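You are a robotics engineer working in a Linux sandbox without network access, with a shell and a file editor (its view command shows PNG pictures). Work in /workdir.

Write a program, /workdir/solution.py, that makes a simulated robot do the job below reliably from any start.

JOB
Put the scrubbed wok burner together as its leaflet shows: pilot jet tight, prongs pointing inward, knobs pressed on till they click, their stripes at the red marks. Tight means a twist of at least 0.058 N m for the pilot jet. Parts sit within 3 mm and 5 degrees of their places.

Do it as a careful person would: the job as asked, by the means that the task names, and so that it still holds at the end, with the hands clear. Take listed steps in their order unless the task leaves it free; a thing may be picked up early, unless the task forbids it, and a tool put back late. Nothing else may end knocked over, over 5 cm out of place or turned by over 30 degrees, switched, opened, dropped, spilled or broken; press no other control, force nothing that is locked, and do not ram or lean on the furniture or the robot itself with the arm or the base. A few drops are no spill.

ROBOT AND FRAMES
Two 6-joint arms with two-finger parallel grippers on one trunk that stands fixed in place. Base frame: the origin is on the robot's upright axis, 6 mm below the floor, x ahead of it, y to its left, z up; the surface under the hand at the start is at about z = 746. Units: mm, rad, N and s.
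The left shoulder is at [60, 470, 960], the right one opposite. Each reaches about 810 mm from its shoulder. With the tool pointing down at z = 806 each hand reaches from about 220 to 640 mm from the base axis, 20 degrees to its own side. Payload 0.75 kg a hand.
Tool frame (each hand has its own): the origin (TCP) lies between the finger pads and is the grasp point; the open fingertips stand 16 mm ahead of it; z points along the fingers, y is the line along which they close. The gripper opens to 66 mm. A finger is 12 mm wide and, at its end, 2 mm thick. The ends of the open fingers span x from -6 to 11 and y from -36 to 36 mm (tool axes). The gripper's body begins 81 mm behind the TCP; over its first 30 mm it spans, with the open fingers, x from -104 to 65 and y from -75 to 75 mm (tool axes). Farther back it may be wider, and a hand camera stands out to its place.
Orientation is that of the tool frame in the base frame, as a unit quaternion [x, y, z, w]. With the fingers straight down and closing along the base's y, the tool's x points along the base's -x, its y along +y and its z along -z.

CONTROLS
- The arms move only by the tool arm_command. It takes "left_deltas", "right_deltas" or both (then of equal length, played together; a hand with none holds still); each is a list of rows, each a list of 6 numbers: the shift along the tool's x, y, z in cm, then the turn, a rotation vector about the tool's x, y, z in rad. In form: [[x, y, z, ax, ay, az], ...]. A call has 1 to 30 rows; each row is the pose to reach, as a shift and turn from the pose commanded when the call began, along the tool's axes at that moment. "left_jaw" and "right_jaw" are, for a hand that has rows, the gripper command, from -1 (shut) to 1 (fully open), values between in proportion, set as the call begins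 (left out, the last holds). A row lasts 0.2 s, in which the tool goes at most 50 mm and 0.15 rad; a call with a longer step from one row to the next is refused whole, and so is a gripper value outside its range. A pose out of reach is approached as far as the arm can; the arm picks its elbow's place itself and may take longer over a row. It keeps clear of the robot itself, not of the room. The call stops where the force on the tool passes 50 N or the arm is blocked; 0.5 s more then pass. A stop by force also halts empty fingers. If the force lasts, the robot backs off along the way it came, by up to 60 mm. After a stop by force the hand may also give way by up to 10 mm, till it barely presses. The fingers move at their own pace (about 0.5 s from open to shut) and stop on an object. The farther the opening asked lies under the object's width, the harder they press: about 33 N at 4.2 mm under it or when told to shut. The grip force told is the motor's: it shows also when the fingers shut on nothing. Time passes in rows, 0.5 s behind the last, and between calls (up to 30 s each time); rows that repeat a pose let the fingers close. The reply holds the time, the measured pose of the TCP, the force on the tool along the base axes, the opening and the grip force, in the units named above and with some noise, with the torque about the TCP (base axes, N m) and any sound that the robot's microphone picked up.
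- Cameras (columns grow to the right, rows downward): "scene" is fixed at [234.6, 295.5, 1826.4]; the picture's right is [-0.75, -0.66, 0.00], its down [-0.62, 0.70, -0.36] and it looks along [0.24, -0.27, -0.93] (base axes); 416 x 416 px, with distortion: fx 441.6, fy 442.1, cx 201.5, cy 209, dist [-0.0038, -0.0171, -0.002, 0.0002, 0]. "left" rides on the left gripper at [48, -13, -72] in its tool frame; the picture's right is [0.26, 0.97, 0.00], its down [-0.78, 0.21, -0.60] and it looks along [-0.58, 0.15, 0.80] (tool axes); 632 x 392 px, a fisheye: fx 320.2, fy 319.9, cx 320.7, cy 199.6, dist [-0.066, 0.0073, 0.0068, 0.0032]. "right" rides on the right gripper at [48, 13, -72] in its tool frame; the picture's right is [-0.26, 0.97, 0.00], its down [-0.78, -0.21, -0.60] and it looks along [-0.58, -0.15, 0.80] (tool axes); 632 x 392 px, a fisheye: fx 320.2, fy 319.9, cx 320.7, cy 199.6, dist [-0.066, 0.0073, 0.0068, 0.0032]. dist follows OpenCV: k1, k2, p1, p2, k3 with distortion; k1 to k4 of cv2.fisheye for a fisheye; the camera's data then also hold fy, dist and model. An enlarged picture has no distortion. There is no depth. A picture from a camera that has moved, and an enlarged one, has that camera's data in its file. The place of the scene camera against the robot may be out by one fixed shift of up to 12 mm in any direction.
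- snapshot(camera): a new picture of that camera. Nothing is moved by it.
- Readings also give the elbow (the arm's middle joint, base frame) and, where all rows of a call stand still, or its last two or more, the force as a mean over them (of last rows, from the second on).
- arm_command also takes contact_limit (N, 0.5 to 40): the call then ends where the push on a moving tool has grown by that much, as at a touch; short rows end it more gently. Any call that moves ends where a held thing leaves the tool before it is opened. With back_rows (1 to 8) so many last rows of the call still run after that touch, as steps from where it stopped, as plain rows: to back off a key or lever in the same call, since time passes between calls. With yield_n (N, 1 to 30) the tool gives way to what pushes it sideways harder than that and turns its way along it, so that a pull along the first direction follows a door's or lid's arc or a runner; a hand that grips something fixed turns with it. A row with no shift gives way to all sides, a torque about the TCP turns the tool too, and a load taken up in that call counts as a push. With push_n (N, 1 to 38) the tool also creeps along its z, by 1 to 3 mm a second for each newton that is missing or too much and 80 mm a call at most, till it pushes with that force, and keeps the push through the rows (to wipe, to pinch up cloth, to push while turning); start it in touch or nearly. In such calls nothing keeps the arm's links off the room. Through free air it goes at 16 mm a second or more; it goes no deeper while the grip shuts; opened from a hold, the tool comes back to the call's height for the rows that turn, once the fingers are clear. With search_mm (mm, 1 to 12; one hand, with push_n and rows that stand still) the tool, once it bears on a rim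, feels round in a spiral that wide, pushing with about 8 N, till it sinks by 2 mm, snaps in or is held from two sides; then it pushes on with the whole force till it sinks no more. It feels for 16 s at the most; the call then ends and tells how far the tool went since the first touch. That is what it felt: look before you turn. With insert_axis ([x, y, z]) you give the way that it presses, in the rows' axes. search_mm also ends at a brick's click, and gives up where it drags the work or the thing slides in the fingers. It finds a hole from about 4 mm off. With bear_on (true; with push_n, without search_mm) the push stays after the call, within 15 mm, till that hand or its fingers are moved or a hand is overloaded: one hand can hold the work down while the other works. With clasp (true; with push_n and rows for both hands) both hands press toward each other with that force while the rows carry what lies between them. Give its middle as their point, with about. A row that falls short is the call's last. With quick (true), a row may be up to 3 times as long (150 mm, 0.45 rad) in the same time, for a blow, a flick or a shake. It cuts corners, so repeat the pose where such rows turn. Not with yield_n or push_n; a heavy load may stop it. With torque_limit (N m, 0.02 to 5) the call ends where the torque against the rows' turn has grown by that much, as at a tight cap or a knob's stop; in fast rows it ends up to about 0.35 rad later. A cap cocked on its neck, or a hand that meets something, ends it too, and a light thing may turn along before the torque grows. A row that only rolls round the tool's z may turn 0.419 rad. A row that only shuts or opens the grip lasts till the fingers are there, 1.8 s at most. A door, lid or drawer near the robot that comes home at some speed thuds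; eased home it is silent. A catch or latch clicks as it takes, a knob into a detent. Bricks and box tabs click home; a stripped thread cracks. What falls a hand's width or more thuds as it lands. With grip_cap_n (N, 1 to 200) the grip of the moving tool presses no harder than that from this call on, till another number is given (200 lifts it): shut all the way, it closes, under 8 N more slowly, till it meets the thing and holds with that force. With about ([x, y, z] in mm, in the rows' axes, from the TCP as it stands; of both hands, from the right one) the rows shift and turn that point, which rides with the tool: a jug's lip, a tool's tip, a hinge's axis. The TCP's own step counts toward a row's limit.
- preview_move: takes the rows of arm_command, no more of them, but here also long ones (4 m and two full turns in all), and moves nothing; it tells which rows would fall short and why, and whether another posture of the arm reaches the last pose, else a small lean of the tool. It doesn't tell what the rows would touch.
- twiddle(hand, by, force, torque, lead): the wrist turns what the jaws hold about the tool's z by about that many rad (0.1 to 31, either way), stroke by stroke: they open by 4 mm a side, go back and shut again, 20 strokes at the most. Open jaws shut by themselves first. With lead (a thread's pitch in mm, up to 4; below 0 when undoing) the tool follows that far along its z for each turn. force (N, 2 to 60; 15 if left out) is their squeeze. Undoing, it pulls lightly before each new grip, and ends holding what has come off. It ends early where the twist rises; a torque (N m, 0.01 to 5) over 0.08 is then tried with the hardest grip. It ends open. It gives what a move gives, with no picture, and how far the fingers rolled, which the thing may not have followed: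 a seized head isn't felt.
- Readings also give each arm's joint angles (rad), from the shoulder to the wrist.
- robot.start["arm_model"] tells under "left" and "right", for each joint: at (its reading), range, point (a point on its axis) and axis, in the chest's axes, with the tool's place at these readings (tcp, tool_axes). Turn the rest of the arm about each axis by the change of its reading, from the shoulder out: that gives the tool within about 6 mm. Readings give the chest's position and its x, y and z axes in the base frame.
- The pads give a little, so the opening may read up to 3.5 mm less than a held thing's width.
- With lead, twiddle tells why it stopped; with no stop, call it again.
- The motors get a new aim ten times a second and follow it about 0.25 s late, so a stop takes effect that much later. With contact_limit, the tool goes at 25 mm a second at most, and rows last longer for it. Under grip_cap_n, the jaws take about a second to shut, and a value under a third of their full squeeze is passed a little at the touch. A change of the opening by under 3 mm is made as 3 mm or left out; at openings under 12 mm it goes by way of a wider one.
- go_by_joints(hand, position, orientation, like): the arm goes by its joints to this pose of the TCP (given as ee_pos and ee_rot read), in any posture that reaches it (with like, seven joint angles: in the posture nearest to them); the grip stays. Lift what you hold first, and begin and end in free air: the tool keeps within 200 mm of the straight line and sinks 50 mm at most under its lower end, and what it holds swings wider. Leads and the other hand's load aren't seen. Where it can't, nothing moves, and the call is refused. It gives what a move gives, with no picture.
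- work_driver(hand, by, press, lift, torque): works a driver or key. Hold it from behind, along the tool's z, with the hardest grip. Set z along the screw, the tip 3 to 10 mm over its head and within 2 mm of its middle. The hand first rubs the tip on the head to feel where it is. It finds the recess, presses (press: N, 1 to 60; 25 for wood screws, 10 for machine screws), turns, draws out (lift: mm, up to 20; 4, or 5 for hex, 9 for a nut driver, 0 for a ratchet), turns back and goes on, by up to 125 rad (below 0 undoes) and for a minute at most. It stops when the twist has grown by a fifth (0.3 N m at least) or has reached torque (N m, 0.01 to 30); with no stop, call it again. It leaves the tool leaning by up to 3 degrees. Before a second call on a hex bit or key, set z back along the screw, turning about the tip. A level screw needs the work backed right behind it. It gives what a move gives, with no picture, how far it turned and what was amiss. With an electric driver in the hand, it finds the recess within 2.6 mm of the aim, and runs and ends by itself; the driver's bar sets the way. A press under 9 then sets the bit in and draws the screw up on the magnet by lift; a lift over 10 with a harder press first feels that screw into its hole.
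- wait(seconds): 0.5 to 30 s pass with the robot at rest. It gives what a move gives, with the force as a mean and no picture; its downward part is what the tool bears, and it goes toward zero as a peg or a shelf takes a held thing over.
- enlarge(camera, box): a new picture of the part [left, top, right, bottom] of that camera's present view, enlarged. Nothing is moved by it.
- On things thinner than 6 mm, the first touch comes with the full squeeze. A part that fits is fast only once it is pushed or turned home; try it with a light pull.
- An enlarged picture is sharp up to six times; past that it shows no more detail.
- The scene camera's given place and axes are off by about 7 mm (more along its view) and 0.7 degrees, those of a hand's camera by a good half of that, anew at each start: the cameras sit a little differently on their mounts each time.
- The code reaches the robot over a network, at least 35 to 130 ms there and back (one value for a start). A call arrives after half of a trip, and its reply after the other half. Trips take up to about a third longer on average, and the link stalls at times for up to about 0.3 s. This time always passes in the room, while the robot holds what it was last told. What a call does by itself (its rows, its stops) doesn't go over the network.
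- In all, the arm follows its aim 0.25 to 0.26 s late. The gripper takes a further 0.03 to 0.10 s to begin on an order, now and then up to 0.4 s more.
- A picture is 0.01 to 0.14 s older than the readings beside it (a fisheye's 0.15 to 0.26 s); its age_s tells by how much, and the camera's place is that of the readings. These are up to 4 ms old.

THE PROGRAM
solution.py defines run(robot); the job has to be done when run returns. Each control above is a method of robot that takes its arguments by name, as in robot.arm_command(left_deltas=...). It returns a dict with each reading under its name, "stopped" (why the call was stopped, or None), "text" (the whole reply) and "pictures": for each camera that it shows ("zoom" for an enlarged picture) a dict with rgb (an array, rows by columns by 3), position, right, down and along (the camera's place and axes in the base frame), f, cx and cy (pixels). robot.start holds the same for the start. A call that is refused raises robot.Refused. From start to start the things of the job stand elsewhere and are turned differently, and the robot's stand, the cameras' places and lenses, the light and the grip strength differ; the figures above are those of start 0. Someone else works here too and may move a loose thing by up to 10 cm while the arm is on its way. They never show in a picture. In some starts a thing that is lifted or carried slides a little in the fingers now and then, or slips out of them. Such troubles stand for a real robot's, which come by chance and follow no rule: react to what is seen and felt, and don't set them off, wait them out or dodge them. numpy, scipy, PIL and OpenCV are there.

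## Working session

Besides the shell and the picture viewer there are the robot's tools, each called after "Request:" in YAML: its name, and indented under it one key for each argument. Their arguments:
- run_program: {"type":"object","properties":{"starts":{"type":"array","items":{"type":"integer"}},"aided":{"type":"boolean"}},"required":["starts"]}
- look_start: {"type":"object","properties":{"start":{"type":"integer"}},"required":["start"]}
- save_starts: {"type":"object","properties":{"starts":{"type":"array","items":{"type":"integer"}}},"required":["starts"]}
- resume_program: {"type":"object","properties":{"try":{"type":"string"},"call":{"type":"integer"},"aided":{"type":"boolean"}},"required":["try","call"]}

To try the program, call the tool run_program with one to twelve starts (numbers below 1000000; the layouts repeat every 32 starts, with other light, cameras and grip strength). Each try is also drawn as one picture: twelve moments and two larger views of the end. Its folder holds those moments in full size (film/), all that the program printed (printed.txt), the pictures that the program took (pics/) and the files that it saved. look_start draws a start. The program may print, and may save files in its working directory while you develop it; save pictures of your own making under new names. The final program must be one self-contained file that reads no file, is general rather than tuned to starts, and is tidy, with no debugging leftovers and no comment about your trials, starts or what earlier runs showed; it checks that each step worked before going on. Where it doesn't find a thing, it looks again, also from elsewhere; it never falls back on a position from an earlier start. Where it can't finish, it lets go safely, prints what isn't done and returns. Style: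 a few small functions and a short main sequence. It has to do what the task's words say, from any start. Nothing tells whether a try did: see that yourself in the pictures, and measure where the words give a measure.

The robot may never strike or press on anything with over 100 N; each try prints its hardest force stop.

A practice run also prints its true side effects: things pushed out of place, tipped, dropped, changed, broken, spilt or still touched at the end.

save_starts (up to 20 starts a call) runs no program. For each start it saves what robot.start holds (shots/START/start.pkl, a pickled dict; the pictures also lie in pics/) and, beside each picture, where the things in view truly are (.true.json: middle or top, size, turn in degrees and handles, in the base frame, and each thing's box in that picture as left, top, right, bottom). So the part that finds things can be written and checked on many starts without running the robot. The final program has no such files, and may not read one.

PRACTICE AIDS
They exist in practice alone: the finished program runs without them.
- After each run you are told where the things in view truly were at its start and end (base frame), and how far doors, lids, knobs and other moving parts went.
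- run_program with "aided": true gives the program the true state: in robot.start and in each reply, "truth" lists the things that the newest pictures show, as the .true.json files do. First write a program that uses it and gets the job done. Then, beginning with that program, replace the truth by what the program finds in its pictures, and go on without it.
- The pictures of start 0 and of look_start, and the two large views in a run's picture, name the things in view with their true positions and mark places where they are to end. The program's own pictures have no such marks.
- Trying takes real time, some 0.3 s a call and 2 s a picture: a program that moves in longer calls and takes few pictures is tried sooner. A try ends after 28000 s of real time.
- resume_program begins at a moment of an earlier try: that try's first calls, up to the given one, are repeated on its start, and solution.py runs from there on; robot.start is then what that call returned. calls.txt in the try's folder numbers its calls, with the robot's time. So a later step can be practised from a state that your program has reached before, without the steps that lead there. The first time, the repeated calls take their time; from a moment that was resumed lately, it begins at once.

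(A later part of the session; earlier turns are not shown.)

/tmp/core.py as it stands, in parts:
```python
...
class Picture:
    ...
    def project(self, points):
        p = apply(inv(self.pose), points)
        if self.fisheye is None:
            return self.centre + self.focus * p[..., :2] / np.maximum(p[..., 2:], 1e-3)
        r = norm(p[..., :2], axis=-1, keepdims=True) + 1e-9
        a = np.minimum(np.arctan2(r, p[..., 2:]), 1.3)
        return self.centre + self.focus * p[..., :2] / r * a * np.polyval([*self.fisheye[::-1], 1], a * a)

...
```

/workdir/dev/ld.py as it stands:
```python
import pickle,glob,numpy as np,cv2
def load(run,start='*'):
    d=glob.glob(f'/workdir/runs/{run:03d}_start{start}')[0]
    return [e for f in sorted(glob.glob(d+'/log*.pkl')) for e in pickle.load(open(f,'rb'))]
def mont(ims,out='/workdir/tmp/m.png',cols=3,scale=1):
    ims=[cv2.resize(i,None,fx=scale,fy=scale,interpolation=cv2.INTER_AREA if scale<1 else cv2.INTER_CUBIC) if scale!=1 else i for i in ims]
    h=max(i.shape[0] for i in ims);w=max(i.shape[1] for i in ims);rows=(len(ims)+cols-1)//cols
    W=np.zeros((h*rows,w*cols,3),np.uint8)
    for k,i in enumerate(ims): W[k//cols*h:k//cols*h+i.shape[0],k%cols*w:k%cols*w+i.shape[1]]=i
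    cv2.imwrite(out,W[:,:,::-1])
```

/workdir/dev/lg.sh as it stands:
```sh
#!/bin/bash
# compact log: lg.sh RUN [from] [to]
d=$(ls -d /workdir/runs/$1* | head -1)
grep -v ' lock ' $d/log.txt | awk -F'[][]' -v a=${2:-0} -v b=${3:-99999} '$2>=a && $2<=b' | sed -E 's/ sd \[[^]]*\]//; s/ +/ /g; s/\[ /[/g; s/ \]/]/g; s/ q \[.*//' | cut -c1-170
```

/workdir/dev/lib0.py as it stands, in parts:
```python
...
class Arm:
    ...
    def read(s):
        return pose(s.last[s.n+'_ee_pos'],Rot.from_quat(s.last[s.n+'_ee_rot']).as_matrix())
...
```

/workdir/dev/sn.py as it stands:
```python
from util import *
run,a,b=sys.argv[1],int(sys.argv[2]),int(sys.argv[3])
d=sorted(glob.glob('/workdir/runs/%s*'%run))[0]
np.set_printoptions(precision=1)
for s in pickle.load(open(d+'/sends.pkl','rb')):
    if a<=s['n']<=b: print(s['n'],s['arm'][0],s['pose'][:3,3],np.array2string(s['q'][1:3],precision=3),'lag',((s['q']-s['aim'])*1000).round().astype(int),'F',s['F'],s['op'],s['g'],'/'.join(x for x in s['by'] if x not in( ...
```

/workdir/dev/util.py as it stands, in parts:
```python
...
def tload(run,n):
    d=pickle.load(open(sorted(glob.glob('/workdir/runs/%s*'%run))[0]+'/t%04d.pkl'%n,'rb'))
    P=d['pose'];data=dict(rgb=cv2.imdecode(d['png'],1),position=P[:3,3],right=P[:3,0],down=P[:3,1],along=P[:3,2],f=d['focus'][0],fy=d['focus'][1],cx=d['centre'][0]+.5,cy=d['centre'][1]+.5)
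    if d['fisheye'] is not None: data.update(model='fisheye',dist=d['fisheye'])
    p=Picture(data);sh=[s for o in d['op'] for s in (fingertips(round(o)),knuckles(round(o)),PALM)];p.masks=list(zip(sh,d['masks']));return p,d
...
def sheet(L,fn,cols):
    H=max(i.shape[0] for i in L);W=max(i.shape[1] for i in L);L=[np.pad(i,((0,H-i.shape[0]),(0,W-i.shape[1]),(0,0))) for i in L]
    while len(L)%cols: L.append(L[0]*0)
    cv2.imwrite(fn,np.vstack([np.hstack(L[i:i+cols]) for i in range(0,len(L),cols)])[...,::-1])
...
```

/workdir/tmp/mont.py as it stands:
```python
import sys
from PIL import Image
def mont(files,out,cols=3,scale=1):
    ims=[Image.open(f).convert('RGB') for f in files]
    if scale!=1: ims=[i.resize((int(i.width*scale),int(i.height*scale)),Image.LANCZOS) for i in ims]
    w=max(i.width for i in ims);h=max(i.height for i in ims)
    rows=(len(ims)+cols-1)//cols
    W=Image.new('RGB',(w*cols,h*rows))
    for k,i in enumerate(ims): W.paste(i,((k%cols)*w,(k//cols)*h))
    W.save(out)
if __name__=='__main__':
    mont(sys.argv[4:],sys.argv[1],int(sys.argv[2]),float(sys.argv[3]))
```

Request:
run_program:
  starts: [27,24,9,14,15,16,17,18]
  aided: true

```text
start 27: the program ran to its end; ended at 1701 s after 1279 calls; force stops 0; side effects: none; picture: runs/040_start27/film.png
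truly, at the start (base frame, mm): inner burner middle [583.0, -271.0, 764.0], turned -93.0 degrees; flame crown middle [724.0, -293.0, 756.0], turned 63.0 degrees; burner ring middle [772.0, -422.0, 761.0], turned 86.0 degrees; flame ring middle [597.0, -364.0, 752.0], turned -4.0 degrees; wind guard middle [682.0, 146.0, 767.0], turned 74.0 degrees; wok prong middle [538.0, 233.0, 785.0], turned -93.0 degrees; wok prong middle [535.0, 181.0, 785.0], turned -93.0 degrees; wok prong middle [532.0, 129.0, 785.0], turned -93.0 degrees; wok prong middle [530.0, 77.0, 785.0], turned -93.0 degrees; pilot jet middle [443.0, -301.0, 740.0], turned -68.0 degrees; gas knob middle [489.0, -377.0, 759.0], turned 69.0 degrees; gas knob middle [416.0, -392.0, 747.0], turned -101.0 degrees; wok burner body middle [630.0, -108.0, 776.0], turned -93.0 degrees; burner board middle [637.0, -108.0, 745.0], turned -93.0 degrees
truly, at the end (base frame, mm): inner burner middle [615.0, -112.0, 809.0], turned -175.0 degrees; flame crown middle [615.0, -111.0, 833.0], turned 86.0 degrees; burner ring middle [615.0, -114.0, 806.0], turned 110.0 degrees; flame ring middle [615.0, -113.0, 823.0], turned -46.0 degrees; wind guard middle [615.0, -112.0, 812.0], turned 106.0 degrees; wok prong middle [561.0, -48.0, 830.0], turned -140.0 degrees; wok prong middle [550.0, -166.0, 830.0], turned -51.0 degrees; wok prong middle [669.0, -177.0, 830.0], turned 40.0 degrees; wok prong middle [679.0, -59.0, 830.0], turned 131.0 degrees; pilot jet middle [551.0, -107.0, 812.0], turned -176.0 degrees; gas knob middle [489.0, -51.0, 808.0], turned -98.0 degrees; gas knob middle [479.0, -150.0, 808.0], turned -96.0 degrees
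real 2500 s

start 24: the program ran to its end; ended at 1511 s after 1063 calls; force stops 0; side effects: none; picture: runs/040_start24/film.png
truly, at the start (base frame, mm): inner burner middle [495.0, -64.0, 763.0], turned -87.0 degrees; flame crown middle [624.0, -58.0, 755.0], turned 56.0 degrees; burner ring middle [689.0, -193.0, 760.0], turned -176.0 degrees; flame ring middle [519.0, -236.0, 751.0], turned 97.0 degrees; wind guard middle [568.0, 360.0, 766.0], turned 168.0 degrees; wok prong middle [394.0, 431.0, 784.0], turned -87.0 degrees; wok prong middle [397.0, 379.0, 784.0], turned -87.0 degrees; wok prong middle [400.0, 327.0, 784.0], turned -87.0 degrees; wok prong middle [403.0, 275.0, 784.0], turned -87.0 degrees; pilot jet middle [342.0, -96.0, 739.0], turned 24.0 degrees; gas knob middle [336.0, -164.0, 746.0], turned -155.0 degrees; gas knob middle [355.0, -285.0, 746.0], turned -145.0 degrees; wok burner body middle [523.0, 103.0, 775.0], turned -87.0 degrees; burner board middle [531.0, 103.0, 744.0], turned -87.0 degrees
truly, at the end (base frame, mm): inner burner middle [541.0, 103.0, 808.0], turned 141.0 degrees; flame crown middle [542.0, 103.0, 832.0], turned -92.0 degrees; burner ring middle [541.0, 105.0, 805.0], turned 6.0 degrees; flame ring middle [541.0, 105.0, 822.0], turned 80.0 degrees; wind guard middle [540.0, 105.0, 811.0], turned -176.0 degrees; wok prong middle [478.0, 160.0, 829.0], turned -132.0 degrees; wok prong middle [485.0, 41.0, 829.0], turned -42.0 degrees; wok prong middle [603.0, 48.0, 829.0], turned 48.0 degrees; wok prong middle [597.0, 166.0, 829.0], turned 138.0 degrees; pilot jet middle [477.0, 100.0, 811.0], turned 101.0 degrees; gas knob middle [407.0, 147.0, 807.0], turned -87.0 degrees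; gas knob middle [413.0, 47.0, 807.0], turned -87.0 degrees; staff t-shirt middle [448.0, 632.0, 775.0], its own corners (two of the hem, then the upper outer ends) [[355.0, 617.0, 736.0], [458.0, 651.0, 733.0], [376.0, 498.0, 743.0], [376.0, 687.0, 732.0]], the middle of its top edge [561.0, 606.0, 736.0], 12% lying open; folded staff t-shirt middle [267.0, 880.0, 761.0], turned -85.0 degrees; folded staff t-shirt middle [261.0, 873.0, 741.0], turned -88.0 degrees
real 2116 s

start 9: the program ran to its end; ended at 956 s after 647 calls; force stops 0; side effects: none; picture: runs/040_start9/film.png
truly, at the start (base frame, mm): inner burner middle [540.0, -154.0, 781.0], turned 16.0 degrees; flame crown middle [610.0, -137.0, 772.0], turned -164.0 degrees; burner ring middle [674.0, -284.0, 777.0], turned -97.0 degrees; flame ring middle [540.0, -268.0, 769.0], turned -97.0 degrees; wind guard middle [661.0, 243.0, 784.0], turned 169.0 degrees; wok prong middle [534.0, 362.0, 802.0], turned -97.0 degrees; wok prong middle [528.0, 311.0, 802.0], turned -97.0 degrees; wok prong middle [521.0, 259.0, 802.0], turned -97.0 degrees; wok prong middle [515.0, 208.0, 802.0], turned -97.0 degrees; pilot jet middle [393.0, -157.0, 756.0], turned -139.0 degrees; gas knob middle [397.0, -228.0, 771.0], turned 43.0 degrees; gas knob middle [379.0, -302.0, 764.0], turned -69.0 degrees; wok burner body middle [602.0, 17.0, 792.0], turned -97.0 degrees; burner board middle [610.0, 16.0, 762.0], turned -97.0 degrees
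truly, at the end (base frame, mm): inner burner middle [329.0, -108.0, 769.0], turned 84.0 degrees; flame crown middle [610.0, -137.0, 772.0], turned -164.0 degrees; burner ring middle [673.0, -284.0, 777.0], turned -97.0 degrees; flame ring middle [539.0, -268.0, 769.0], turned -97.0 degrees; wind guard middle [660.0, 244.0, 784.0], turned 169.0 degrees; wok prong middle [533.0, 363.0, 802.0], turned -97.0 degrees; wok prong middle [527.0, 311.0, 802.0], turned -97.0 degrees; wok prong middle [521.0, 260.0, 802.0], turned -97.0 degrees; wok prong middle [514.0, 208.0, 802.0], turned -97.0 degrees; pilot jet middle [528.0, 25.0, 829.0], turned 12.0 degrees; gas knob middle [396.0, -227.0, 771.0], turned 42.0 degrees; gas knob middle [379.0, -302.0, 764.0], turned -69.0 degrees; wok burner body middle [574.0, 21.0, 792.0], turned -96.0 degrees; burner board middle [609.0, 16.0, 762.0], turned -97.0 degrees
CUT
real 1180 s

start 14: the program ran to its end; ended at 1461 s after 1001 calls; force stops 0; side effects: none; picture: runs/040_start14/film.png
truly, at the start (base frame, mm): inner burner middle [472.0, -90.0, 770.0], turned -129.0 degrees; flame crown middle [685.0, -108.0, 762.0], turned 162.0 degrees; burner ring middle [696.0, -275.0, 767.0], turned -70.0 degrees; flame ring middle [557.0, -213.0, 758.0], turned -85.0 degrees; wind guard middle [567.0, 350.0, 773.0], turned -89.0 degrees; wok prong middle [416.0, 401.0, 791.0], turned -85.0 degrees; wok prong middle [421.0, 349.0, 791.0], turned -85.0 degrees; wok prong middle [426.0, 297.0, 791.0], turned -85.0 degrees; wok prong middle [431.0, 246.0, 791.0], turned -85.0 degrees; pilot jet middle [388.0, -112.0, 746.0], turned -100.0 degrees; gas knob middle [426.0, -222.0, 765.0], turned 174.0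 degrees; gas knob middle [413.0, -299.0, 759.0], turned 23.0 degrees; wok burner body middle [557.0, 78.0, 782.0], turned -85.0 degrees; burner board middle [565.0, 79.0, 751.0], turned -85.0 degrees
truly, at the end (base frame, mm): inner burner middle [575.0, 79.0, 815.0], turned -102.0 degrees; flame crown middle [575.0, 78.0, 839.0], turned -77.0 degrees; burner ring middle [574.0, 81.0, 812.0], turned 73.0 degrees; flame ring middle [575.0, 81.0, 829.0], turned 121.0 degrees; wind guard middle [575.0, 81.0, 818.0], turned -33.0 degrees; wok prong middle [521.0, 15.0, 836.0], turned -40.0 degrees; wok prong middle [510.0, 133.0, 836.0], turned -130.0 degrees; wok prong middle [640.0, 26.0, 836.0], turned 49.0 degrees; wok prong middle [628.0, 144.0, 836.0], turned 140.0 degrees; pilot jet middle [511.0, 74.0, 818.0], turned 145.0 degrees; gas knob middle [440.0, 117.0, 814.0], turned -84.0 degrees; gas knob middle [449.0, 18.0, 814.0], turned -83.0 degrees; staff t-shirt middle [463.0, 604.0, 782.0], its own corners (two of the hem, then the upper outer ends) [[370.0, 586.0, 743.0], [472.0, 624.0, 740.0], [396.0, 467.0, 750.0], [389.0, 657.0, 739.0]], the middle of its top edge [577.0, 582.0, 743.0], 12% lying open
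real 2111 s

start 15: the program ran to its end; ended at 1422 s after 1079 calls; force stops 0; side effects: burner crown is still touched; picture: runs/040_start15/film.png
truly, at the start (base frame, mm): inner burner middle [525.0, -125.0, 773.0], turned -91.0 degrees; flame crown middle [607.0, -144.0, 764.0], turned 170.0 degrees; burner ring middle [694.0, -335.0, 769.0], turned -141.0 degrees; flame ring middle [534.0, -250.0, 761.0], turned -91.0 degrees; wind guard middle [646.0, 289.0, 776.0], turned -91.0 degrees; wok prong middle [458.0, 376.0, 794.0], turned -91.0 degrees; wok prong middle [457.0, 324.0, 794.0], turned -91.0 degrees; wok prong middle [457.0, 272.0, 794.0], turned -91.0 degrees; wok prong middle [456.0, 220.0, 794.0], turned -91.0 degrees; pilot jet middle [339.0, -164.0, 748.0], turned 134.0 degrees; gas knob middle [411.0, -195.0, 768.0], turned -96.0 degrees; gas knob middle [401.0, -264.0, 768.0], turned -74.0 degrees; wok burner body middle [564.0, 40.0, 784.0], turned -91.0 degrees; burner board middle [572.0, 40.0, 754.0], turned -91.0 degrees
truly, at the end (base frame, mm): inner burner middle [553.0, 63.0, 818.0], turned 65.0 degrees; flame crown middle [556.0, 60.0, 850.0], turned 124.0 degrees; burner ring middle [694.0, -337.0, 768.0], turned -142.0 degrees; flame ring middle [534.0, -250.0, 761.0], turned -91.0 degrees; wind guard middle [646.0, 289.0, 776.0], turned -91.0 degrees; wok prong middle [457.0, 376.0, 794.0], turned -91.0 degrees; wok prong middle [457.0, 324.0, 794.0], turned -91.0 degrees; wok prong middle [456.0, 272.0, 794.0], turned -91.0 degrees; wok prong middle [456.0, 220.0, 794.0], turned -91.0 degrees; pilot jet middle [489.0, 63.0, 821.0], turned -169.0 degrees; gas knob middle [411.0, -194.0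, 768.0], turned -96.0 degrees; gas knob middle [401.0, -264.0, 768.0], turned -74.0 degrees; wok burner body middle [535.0, 63.0, 784.0], turned -91.0 degrees; burner board middle [572.0, 40.0, 754.0], turned -91.0 degrees; wok burner leaflet middle [846.0, 37.0, 873.0], turned -91.0 degrees
CUT
real 2154 s

start 16: the program ran to its end; ended at 1304 s after 898 calls; force stops 0; side effects: none; picture: runs/040_start16/film.png
truly, at the start (base frame, mm): inner burner middle [494.0, -168.0, 773.0], turned -164.0 degrees; flame crown middle [587.0, -161.0, 764.0], turned 97.0 degrees; burner ring middle [705.0, -319.0, 769.0], turned 147.0 degrees; flame ring middle [533.0, -275.0, 761.0], turned -90.0 degrees; wind guard middle [596.0, 267.0, 776.0], turned -180.0 degrees; wok prong middle [456.0, 351.0, 794.0], turned -90.0 degrees; wok prong middle [456.0, 299.0, 794.0], turned -90.0 degrees; wok prong middle [455.0, 247.0, 794.0], turned -90.0 degrees; wok prong middle [455.0, 195.0, 794.0], turned -90.0 degrees; pilot jet middle [367.0, -190.0, 748.0], turned 24.0 degrees; gas knob middle [338.0, -288.0, 756.0], turned 165.0 degrees; gas knob middle [416.0, -335.0, 768.0], turned 93.0 degrees; wok burner body middle [563.0, 15.0, 784.0], turned -90.0 degrees; burner board middle [571.0, 15.0, 754.0], turned -90.0 degrees
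truly, at the end (base frame, mm): inner burner middle [579.0, 16.0, 818.0], turned -90.0 degrees; flame crown middle [579.0, 15.0, 841.0], turned 51.0 degrees; burner ring middle [579.0, 17.0, 814.0], turned 94.0 degrees; flame ring middle [580.0, 19.0, 832.0], turned -175.0 degrees; wind guard middle [581.0, 15.0, 821.0], turned -151.0 degrees; wok prong middle [520.0, -43.0, 839.0], turned -46.0 degrees; wok prong middle [522.0, 77.0, 839.0], turned -136.0 degrees; wok prong middle [638.0, -44.0, 839.0], turned 44.0 degrees; wok prong middle [640.0, 75.0, 839.0], turned 134.0 degrees; pilot jet middle [516.0, 17.0, 821.0], turned -174.0 degrees; gas knob middle [449.0, 69.0, 817.0], turned -90.0 degrees; gas knob middle [448.0, -31.0, 817.0], turned -92.0 degrees; staff t-shirt middle [524.0, 548.0, 785.0], its own corners (two of the hem, then the upper outer ends) [[430.0, 540.0, 745.0], [535.0, 567.0, 743.0], [442.0, 419.0, 753.0], [455.0, 608.0, 742.0]], the middle of its top edge [635.0, 515.0, 746.0], 12% lying open
real 1933 s

start 17: the program ran to its end; ended at 1487 s after 1082 calls; force stops 0; side effects: none; picture: runs/040_start17/film.png
truly, at the start (base frame, mm): inner burner middle [540.0, -101.0, 765.0], turned -87.0 degrees; flame crown middle [661.0, -89.0, 757.0], turned 175.0 degrees; burner ring middle [699.0, -267.0, 762.0], turned -170.0 degrees; flame ring middle [556.0, -225.0, 753.0], turned -87.0 degrees; wind guard middle [635.0, 320.0, 768.0], turned -87.0 degrees; wok prong middle [441.0, 394.0, 786.0], turned -87.0 degrees; wok prong middle [444.0, 343.0, 786.0], turned -87.0 degrees; wok prong middle [446.0, 291.0, 786.0], turned -87.0 degrees; wok prong middle [449.0, 239.0, 786.0], turned -87.0 degrees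; pilot jet middle [373.0, -87.0, 741.0], turned 72.0 degrees; gas knob middle [406.0, -186.0, 755.0], turned -165.0 degrees; gas knob middle [408.0, -315.0, 754.0], turned 60.0 degrees; wok burner body middle [568.0, 66.0, 777.0], turned -87.0 degrees; burner board middle [576.0, 66.0, 746.0], turned -87.0 degrees
truly, at the end (base frame, mm): inner burner middle [563.0, 84.0, 810.0], turned 178.0 degrees; flame crown middle [563.0, 83.0, 834.0], turned 115.0 degrees; burner ring middle [563.0, 86.0, 807.0], turned 49.0 degrees; flame ring middle [562.0, 87.0, 824.0], turned 115.0 degrees; wind guard middle [563.0, 85.0, 813.0], turned -94.0 degrees; wok prong middle [508.0, 21.0, 831.0], turned -40.0 degrees; wok prong middle [498.0, 139.0, 831.0], turned -131.0 degrees; wok prong middle [626.0, 31.0, 831.0], turned 48.0 degrees; wok prong middle [617.0, 148.0, 831.0], turned 139.0 degrees; pilot jet middle [498.0, 80.0, 813.0], turned -67.0 degrees; gas knob middle [435.0, 25.0, 809.0], turned -87.0 degrees; gas knob middle [428.0, 125.0, 809.0], turned -85.0 degrees; staff t-shirt middle [497.0, 595.0, 777.0], its own corners (two of the hem, then the upper outer ends) [[403.0, 581.0, 738.0], [506.0, 615.0, 735.0], [423.0, 462.0, 745.0], [424.0, 651.0, 734.0]], the middle of its top edge [609.0, 569.0, 738.0], 12% lying open
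real 2113 s

start 18: the program ran to its end; ended at 1160 s after 844 calls; force stops 0; side effects: none; picture: runs/040_start18/film.png
truly, at the start (base frame, mm): inner burner middle [464.0, -200.0, 778.0], turned 83.0 degrees; flame crown middle [662.0, -223.0, 769.0], turned -129.0 degrees; burner ring middle [648.0, -391.0, 774.0], turned -5.0 degrees; flame ring middle [491.0, -335.0, 766.0], turned -94.0 degrees; wind guard middle [632.0, 197.0, 781.0], turned -94.0 degrees; wok prong middle [448.0, 294.0, 799.0], turned -94.0 degrees; wok prong middle [445.0, 242.0, 799.0], turned -94.0 degrees; wok prong middle [441.0, 190.0, 799.0], turned -94.0 degrees; wok prong middle [438.0, 138.0, 799.0], turned -94.0 degrees; pilot jet middle [322.0, -112.0, 753.0], turned -36.0 degrees; gas knob middle [367.0, -236.0, 773.0], turned -1.0 degrees; gas knob middle [330.0, -370.0, 761.0], turned -138.0 degrees; wok burner body middle [537.0, -48.0, 789.0], turned -94.0 degrees; burner board middle [544.0, -48.0, 759.0], turned -94.0 degrees
truly, at the end (base frame, mm): inner burner middle [554.0, -48.0, 823.0], turned 55.0 degrees; flame crown middle [555.0, -47.0, 846.0], turned -154.0 degrees; burner ring middle [555.0, -49.0, 819.0], turned 94.0 degrees; flame ring middle [556.0, -49.0, 837.0], turned 106.0 degrees; wind guard middle [553.0, -48.0, 826.0], turned -64.0 degrees; wok prong middle [492.0, -104.0, 844.0], turned -49.0 degrees; wok prong middle [499.0, 14.0, 844.0], turned -138.0 degrees; wok prong middle [617.0, 6.0, 844.0], turned 131.0 degrees; wok prong middle [609.0, -111.0, 844.0], turned 42.0 degrees; pilot jet middle [490.0, -45.0, 826.0], turned -90.0 degrees; gas knob middle [427.0, 9.0, 822.0], turned -94.0 degrees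; gas knob middle [420.0, -90.0, 822.0], turned -95.0 degrees; folded staff t-shirt middle [376.0, 755.0, 775.0], turned -92.0 degrees; folded staff t-shirt middle [370.0, 749.0, 756.0], turned -95.0 degrees; staff t-shirt middle [526.0, 487.0, 790.0], its own corners (two of the hem, then the upper outer ends) [[432.0, 484.0, 750.0], [538.0, 505.0, 748.0], [438.0, 363.0, 758.0], [461.0, 551.0, 747.0]], the middle of its top edge [635.0, 447.0, 751.0], 12% lying open
real 1802 s
```

```bash
cd /workdir; python3 dev/br.py 040 | sed -E 's/\?{4,}/?../g; s/ \|C@[0-9]+ \|F@[0-9]+( \|P@[0-9]+){4}//'
```

```text
9: |J@55 drag R55u+ T15 |I@216 R10u> L40u !longer_there@258?.. L40u !longer_there@319?.. L40u !longer_there@379?.. L50u !grip_missed@416 drag?.. L40u !longer_there@509?.. L40u !longer_there@571?.. L40u !longer_there@647 end@647
14: |J@62 R55u--+ T19 |I@256 L35u+ |C@304 R45d> L25u+ |R@376 R25u> L20u+ |F@459 R10u> L20u+ |G@536 L10u+ |P@576 L25d=+ |P@634 L45d+ |P@690 L25d=+ |P@754 L0d+ L5d |K@835 R10u> L10u !longer_there@875? L10u+* |K@939 R35u+* end@997
15: |J@85 drag R50u+ T16 |I@261 R10u> !longer_there@267? R10u> L20u+ |C@358 R20u> L25u------- !go_in@520 !!_left_hand_out_of_reach_approa !was_stopped@528? L25u------- !go_in@656 L25u------- !go_in@794 L25u------- !go_in@940 L25u------- !go_in@1079 end@1079
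16: |J@55 R65u-+ T16 |I@220 R45u+ |C@269 R40u+ |R@304 R20u> L25u+ |F@386 R35u+ |G@421 L25u+ |P@468 L40d=+ |P@526 L10d>+ R45u=+ |P@632 L35d=+ |P@688 L10d+ |K@747 R10u> L10u+* |K@826 R10u+* end@894
17: |J@56 drag R80d> R50u-+ T15 |I@263 R10u> L20u- !has_slipped@355?.. L55d-+ |C@433 R40u> L20u+ |R@511 R25u> L15u+ |F@607 R10u> L15u+ |G@676 L10u+ |P@718 L25d=+ |P@768 L40d+ |P@825 L20d=+ |P@880 L0d+ |K@935 R25u> L5u+* |K@1015 R25u+* end@1078
18: |J@57 R85d> R50u+ T16 |I@233 R25u+ |C@277 R25u+ |R@316 R20u+ |F@357 R20u+ |G@393 L35u+ |P@438 L45u=+ |P@492 L15d>-+ R30d=+ |P@615 L45d=+ |P@677 L20d+ |K@733 R15u+* |K@779 R5u+* end@840
24: |J@57 R55u+ T25 |I@260 R15u> L20u+ |C@348 R30u> L15u+ |R@427 R25u> L10u+ |F@525 R10u> L10u+ |G@609 L10u+ |P@653 L15d=+ |P@703 L35d+ |P@760 L15d=+ |P@814 L0d+ L0d L0d |K@917 R15u> L15u+* |K@995 R25d+* end@1059
27: |J@56 drag drag R85d> R55u-+ T15 |I@280 drag R30u-+ |C@363 R35u+ |R@400 R40u# drag R25u+ |F@462 R25u+ |G@495 L30u> R15u+ |P@576 L40d>+ R25d=>-+ R50d+ |P@756 L40d>+ R25d=>+ R35d=+ |P@923 L45d>+ R25d=>+ R10u=+ |P@1084 L40d+ R30d= |K@1173 R15u+* |K@1218 R5u+* end@1275
```

```bash
cd /workdir && cat > dev/lq.sh <<'E'
#!/bin/bash
/workdir/dev/lg.sh "$@" | grep -v 'KEPT\|SLID' | sed -E 's/moved \[[^]]*\] //; s/track \w+ \w+/T/; s/search \w+ \w+/S/; s/ n=[0-9]+//; s/triangulate/TRI/' | cut -c1-80
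E
chmod +x dev/lq.sh; dev/lq.sh 040_start9 247 275 | head -14; dev/lq.sh 040_start15 408 470 | grep -v '] T '; python3 tmp/mont.py tmp/m.jpg 2 0.75 runs/040_start9/o0258.jpg $(ls runs/040_start15/o04[5]*.jpg | tail -1)
```

```text
[248] jaws 51.3 51.2 0.1
[250] T 0.67 at [-260.6 -160.9 -57.4] t0.5 truth[0.3 0. 0.4] t0
[250] seated False [306.6 -57. 0. 0.]
[253] T 0.69 at [-260.5 -161.6 -57.1] t0.1 truth[0.1 0.8 0.1] t0
[253] seated False [306.6 -57.1 0.1 0.]
[253] pick inner burner left slant 40 up w 42 op 65.9 cost 2.3 last [0. 0. 0.] t
[258] T 0.38 at [-259.9 -160.3 -58.1] t1.0 truth[-0.7 -0.2 1.1] t0
[258] MISHAP the inner burner is no longer there
[260] jaws 75.9 65.9 0.1
[263] jaws 75.9 65.9 0.0
[274] S 0.46 [-172.8 -87.1 -24.8] t106 truth[-68.4 -74.4 -6.6] t0
[275] S 0.42 [64.6 -82.6 37.5] t119 truth[-314.6 -92.3 -64.9] t0
[412] lower False F -0.3/1.2 [0.2 1.1 -4.5] [-0.3 -0.4 0.3]
[414] jaws 0 40.8 33.0
[414] carry flame crown left slant 25 up w 42 op 40.8 cost 0.3 last [0. -0. 32.8
[432] lower False F -1.5/-1.1 [0.2 0.4 -1.9] [0.2 -0.4 -0.2]
[434] feel False F 8.0 [1.6 -0.2 38.9]
[436] insert False [1.7 8.1 1. 0.]
[445] lower False F -1.2/0.1 [-0. -0.5 -1.9] [-0.2 -0.1 0.]
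[448] feel False F 4.9 [1. -0.9 38.1]
[450] insert False [1.6 5.6 1.2 0.]
[455] TRI [-1.2 2.1 52.7] t1.0 truth[0.6 -0.6 -1.2] t1
[459] lower False F 2.8/0.2 [0.1 -0.3 -3.8] [0.9 0.4 0.3]
[462] feel False F 7.4 [0.4 -0.8 37.9]
[465] TRI [0.1 -0.5 38.] t0.8 truth[0.4 -0.1 -1.5] t1
[465] insert False [0.5 5.2 0.8 0.]
[468] TRI [-1.5 0. 52.8] t0.7 truth[1. 0.4 -1.3] t0
```

View /workdir/tmp/m.jpg

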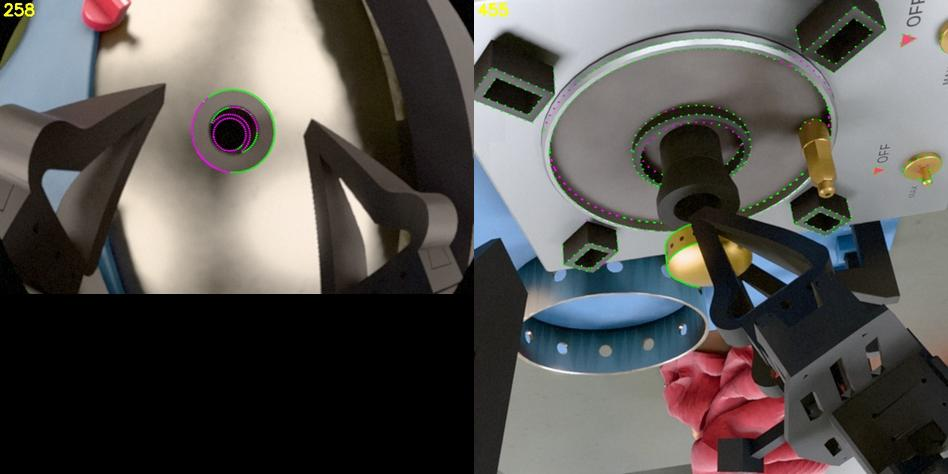

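```bash
cd /workdir && grep -B3 'insert n' runs/040_start15/log.txt | grep -A3 -E 'triangulate' | grep triang | sed -E 's/.*n=0 //; s/ +/ /g' | tr '\n' ';' | cut -c1-1100; echo; python3 - <<'E'
import re,glob
o=[]
for d in sorted(glob.glob('/workdir/runs/03[6-9]*')+glob.glob('/workdir/runs/040*')):
    t=open(d+'/log.txt').read()
    if 'STEP flame crown' not in t: continue
    t=t.split('STEP flame crown')[1].split('STEP')[0]
    f=re.findall(r'feel n=\d+ False F (\S+) \[(.*)\]',t)
    if f: o.append(d[-11:]+' '+' '.join('%s/%s'%(x[1].split()[2],x[0]) for x in f[:12]))
print(*o,sep='\n')
E
cd dev; python3 - <<'E'
from util import *
L=[]
for n in (465,464):
    p,d=tload('040_start15',n);c=p.project(np.array([0,0,36.])).astype(int);I=(255*(p.rgb/255.)**.45).astype('u1');L.append(cv2.resize(I[max(c[1]-75,0):c[1]+75,c[0]-85:c[0]+85],None,fx=2.5,fy=2.5,interpolation=cv2.INTER_CUBIC))
sheet(L,'/workdir/tmp/m.jpg',2)
E
```

```text
[ 0.1 -0.5 38. ] t0.8 truth[ 0.4 -0.1 -1.5] t1;[-1.3 0.7 38. ] t0.9 truth[ 0.7 -0.3 -1.5] t0;[ 0.6 0.1 38.3] t0.8 truth[-0. -0.7 -0.8] t1;[ 0.7 0.6 38.3] t0.5 truth[-0.2 -0.2 -1.8] t1;[ 1.3 -0.2 38.7] t0.4 truth[ 0.3 -0.4 -1.2] t2;[ 0.3 -0.7 37. ] t0.6 truth[ 0.3 -0. 2.5] t180;[ 2.8 -2.5 37.5] t1.8 truth[ 0.1 -0.3 3. ] t178;[-0.3 -0.2 37.1] t0.7 truth[-0.1 0.5 2.4] t179;[ 0.9 2.1 37.3] t1.2 truth[0.8 0.3 3.2] t179;[ 5.4 -1. 37.4] t1.9 truth[0.4 0.1 3.1] t179;[ 1.8 -0.5 37.6] t1.0 truth[ 0.9 -0.3 2.9] t178;[ 1.9 0.8 37.1] t0.9 truth[0.7 0.4 3.4] t179;[ 1.3 -1.4 37.1] t1.2 truth[0.4 0.7 3.4] t179;[ 1.9 -0.8 37.2] t1.3 truth[0.9 0.1 3.3] t179;[ 3.7 -3.4 37.4] t1.5 truth[ 0.2 -0.2 3.1] t179;[ 1.8 -1.8 37.5] t0.8 truth[ 0.7 -0.1 3. ] t178;[-2.3 -0.4 37.1] t0.4 truth[-0.1 -0.4 3.4] t179;[ 0.2 -3. 37.2] t0.9 truth[0.3 0.1 3.3] t179;[ 3. -1.2 37. ] t0.6 truth[0.6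 0.6 2.5] t180;[ 5.6 -1.4 39.1] t1.7 truth[0.2 0.6 3.4] t178;[ 1.6 -2.5 37.6] t0.7 truth[ 0.9 -0.3 2.9] t178;[ 4.2 -0.7 37.5] t0.2 truth[0.3 0. 3. ] t179;[ 0. -0.3 37.9] t2.4 truth[0.1 0.2 2.7] t177;[ 3.6 1.7 37.4] t0.2 truth[ 0.8 -0

038_start10 38.3/5.2
038_start24 37.3/5.6 37./4.3 38.8/5.3
/038_start5 36.3/9.7 35.5/9.0
039_start12 35.2/6.1
039_start15 38.1/10.8 36.3/5.3
040_start15 38.9/8.0 38.1/4.9 37.9/7.4 37.9/5.7 38.1/5.9 38.2/4.3 39./4.4 37.3/8.5 37.5/4.4 37.7/5.5 37.3/10.9 37.4/4.6
040_start16 35.1/5.2
040_start27 35.3/6.7
```

View /workdir/tmp/m.jpg

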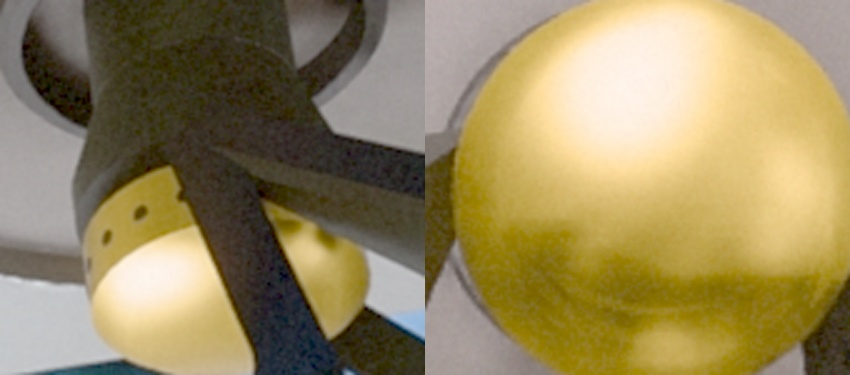

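```bash
cd /workdir && grep '!!' runs/040_start15/log.txt | cut -c1-260; python3 dev/sn.py 040_start15 520 530 | cut -c1-150 | grep ' l '; python3 dev/sn.py 040_start15 407 413| cut -c1-90; python3 - <<'E'
import re,glob,numpy as np
z=[]
for d in sorted(glob.glob('/workdir/runs/039*')+glob.glob('/workdir/runs/040*')):
    t=open(d+'/log.txt').read()
    f=[float(x.split()[2]) for x in re.findall(r'lower n=\d+ \w+ F \S+ \[([^\]]*)\].*\n.*jaws n=1 0 ',t)];z+=f
    print(d[-8:],min(f),max(f),end='; ')
print(np.percentile(z,[1,5,25,50,75,95,99]))
E
dev/lq.sh 040_start17 325 356
```

```text
[527] !! None ["left hand out of reach, approached as far as the arm can: row 1 (row 1: the arm would meet the robot's body; short by 5.0 mm and 0.0 rad)"]
521 l [-7.1 -2.9 96.1] [1.067 0.625] lag [ 1 46  9 -9 10  8] F [1.5, -1.3, -3.9] 40.8 33.3 recover/set_aside
522 l [-269.5   -7.7   55.4] [0.617 1.601] lag [  3  30   3 -13   3  15] F [-0.1, -4.0, -2.1] 40.8 32.4 recover/set_aside/travel
523 l [-272.5   -0.9   28.5] [0.676 1.603] lag [-1  1  4 -7 -1  5] F [0.6, 0.6, 0.1] 40.8 33.0 recover/set_aside/travel
524 l [-272.7   -0.2   26.4] [0.679 1.605] lag [-1  2  6 -6  5  0] F [0.1, -0.3, -1.2] 40.8 33.0 set_aside/alight/tare/nudge
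525 l [-272.7   -1.1   16.9] [0.703 1.602] lag [ -2   4  -1 -12  15   3] F [0.5, -1.1, 0.7] 40.8 32.8 alight/lower/nudge
526 l [-272.5   -1.1    5.5] [0.727 1.61 ] lag [-3  6  4 -2  6 -7] F [0.3, -0.2, -0.3] 40.8 32.9 alight/lower/nudge
528 l [-272.6   -0.4    0.2] [0.737 1.615] lag [ 0 20  9 -4 -1  3] F [0.1, 1.3, -1.2] 40.8 33.2 alight/lower/nudge
529 l [-272.6   -0.4    0.2] [0.737 1.615] lag [ 0 19  9  0  0  0] F [0.2, 1.6, -1.6] 40.8 32.8 recover/let_go
530 l [-272.6   -0.4    0.1] [0.738 1.615] lag [ 0 19  9  0  0  0] F [-0.9, 0.6, -0.9] 50.9 0.0 recover/let_go/jaws
407 l [-254.9 -153.7  -30.9] [1.152 0.888] lag [ 0  1 16 -4 -7  7] F [0.0, 1.3, 0.3] 59.8 
408 l [-253.8 -151.4  -34.2] [1.156 0.888] lag [ 0  3 17  3 -5  1] F [-2.2, 3.1, 0.2] 59.8
409 l [-255.8 -152.3  -34.5] [1.158 0.889] lag [ 0  4 17  5  0  1] F [-1.9, 3.2, 1.3] 59.8
410 l [-255.6 -152.5  -35.1] [1.16  0.887] lag [ 0  6 15 -2  7 -2] F [-1.9, 3.1, 1.4] 59.8
411 l [-253.7 -154.2  -34.8] [1.16  0.888] lag [ 1  6 16 -4 -1  1] F [0.9, -2.4, 0.2] 59.8
412 l [-254.3 -152.1  -36.6] [1.16  0.892] lag [  1   6  21  -3 -12   5] F [1.0, -2.1, -0.
413 l [-255.8 -149.4  -40.1] [1.157 0.911] lag [ 1  6 18 -2 -7 -4] F [1.0, -1.4, 6.5] 60.0
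_start11 -4.7 0.5; _start12 -1.5 0.8; _start14 -4.1 0.7; _start15 -2.5 0.8; _start24 -2.7 0.7; _start27 -4.4 1.1; 9_start3 -3.2 0.7; 9_start9 -8.7 2.9; _start14 -2.1 1.2; _start15 -4.5 0.5; _start16 -3.2 1.4; _start17 -3.3 0.5; _start18 -4.3 0.6; _start24 -4.4 0.8; _start27 -3.1 1.0; 0_start9 -0.6 0.2; [-4.467 -3.2   -1.1   -0.2    0.3    0.7    1.167]
[327] lower False F -1.2/0.2 [-1.1 0.4 -0.9] [0.3 0.5 -0.1]
[330] feel True F -0.5 [-1.2 1. 9.3]
[335] lower True F 6.0/0.2 [0.9 -0.9 4.] [-0.2 -0.1 0.4]
[337] T 0.42 at [0.9 -0.4 1.1] t0.4 truth[0.8 0. -1.1] t0
[338] T 0.46 at [10.1 -5.4 8.3] t15.6 truth[-3.8 2.8 -7.6] t0
[338] insert False [11.5 8.3 15.6 0.]
[340] T 0.57 at [-17.4 6.1 25.9] t11.0 truth[-0.2 0.2 -0.5] t12
[346] lower True F 2.7/-2.0 [1.6 0.6 -13.3] [-6. -6. 0.6]
[347] feel True F -0.1 [0.7 -2.7 10.5]
[349] lower True F 3.3/-2.0 [2.3 -0.2 7.2] [-6.6 -6.2 0.6]
[351] T 0.18 at [1. -0.6 3.8] t7.8 truth[-6.2 13.4 7.4] t53
[352] T 0.29 at [4.2 -16.9 3.2] t31.7 truth[-8. 22. 10.8] t53
[355] T 0.33 at [-7.4 -11.3 20.2] t29.7 truth[2.4 16.6 -7.6] t53
[355] TRI [2.2 0.2 2.7] t8.9 truth[-5.4 12.8 7.5] t53
[355] MISHAP the inner burner has slipped
```

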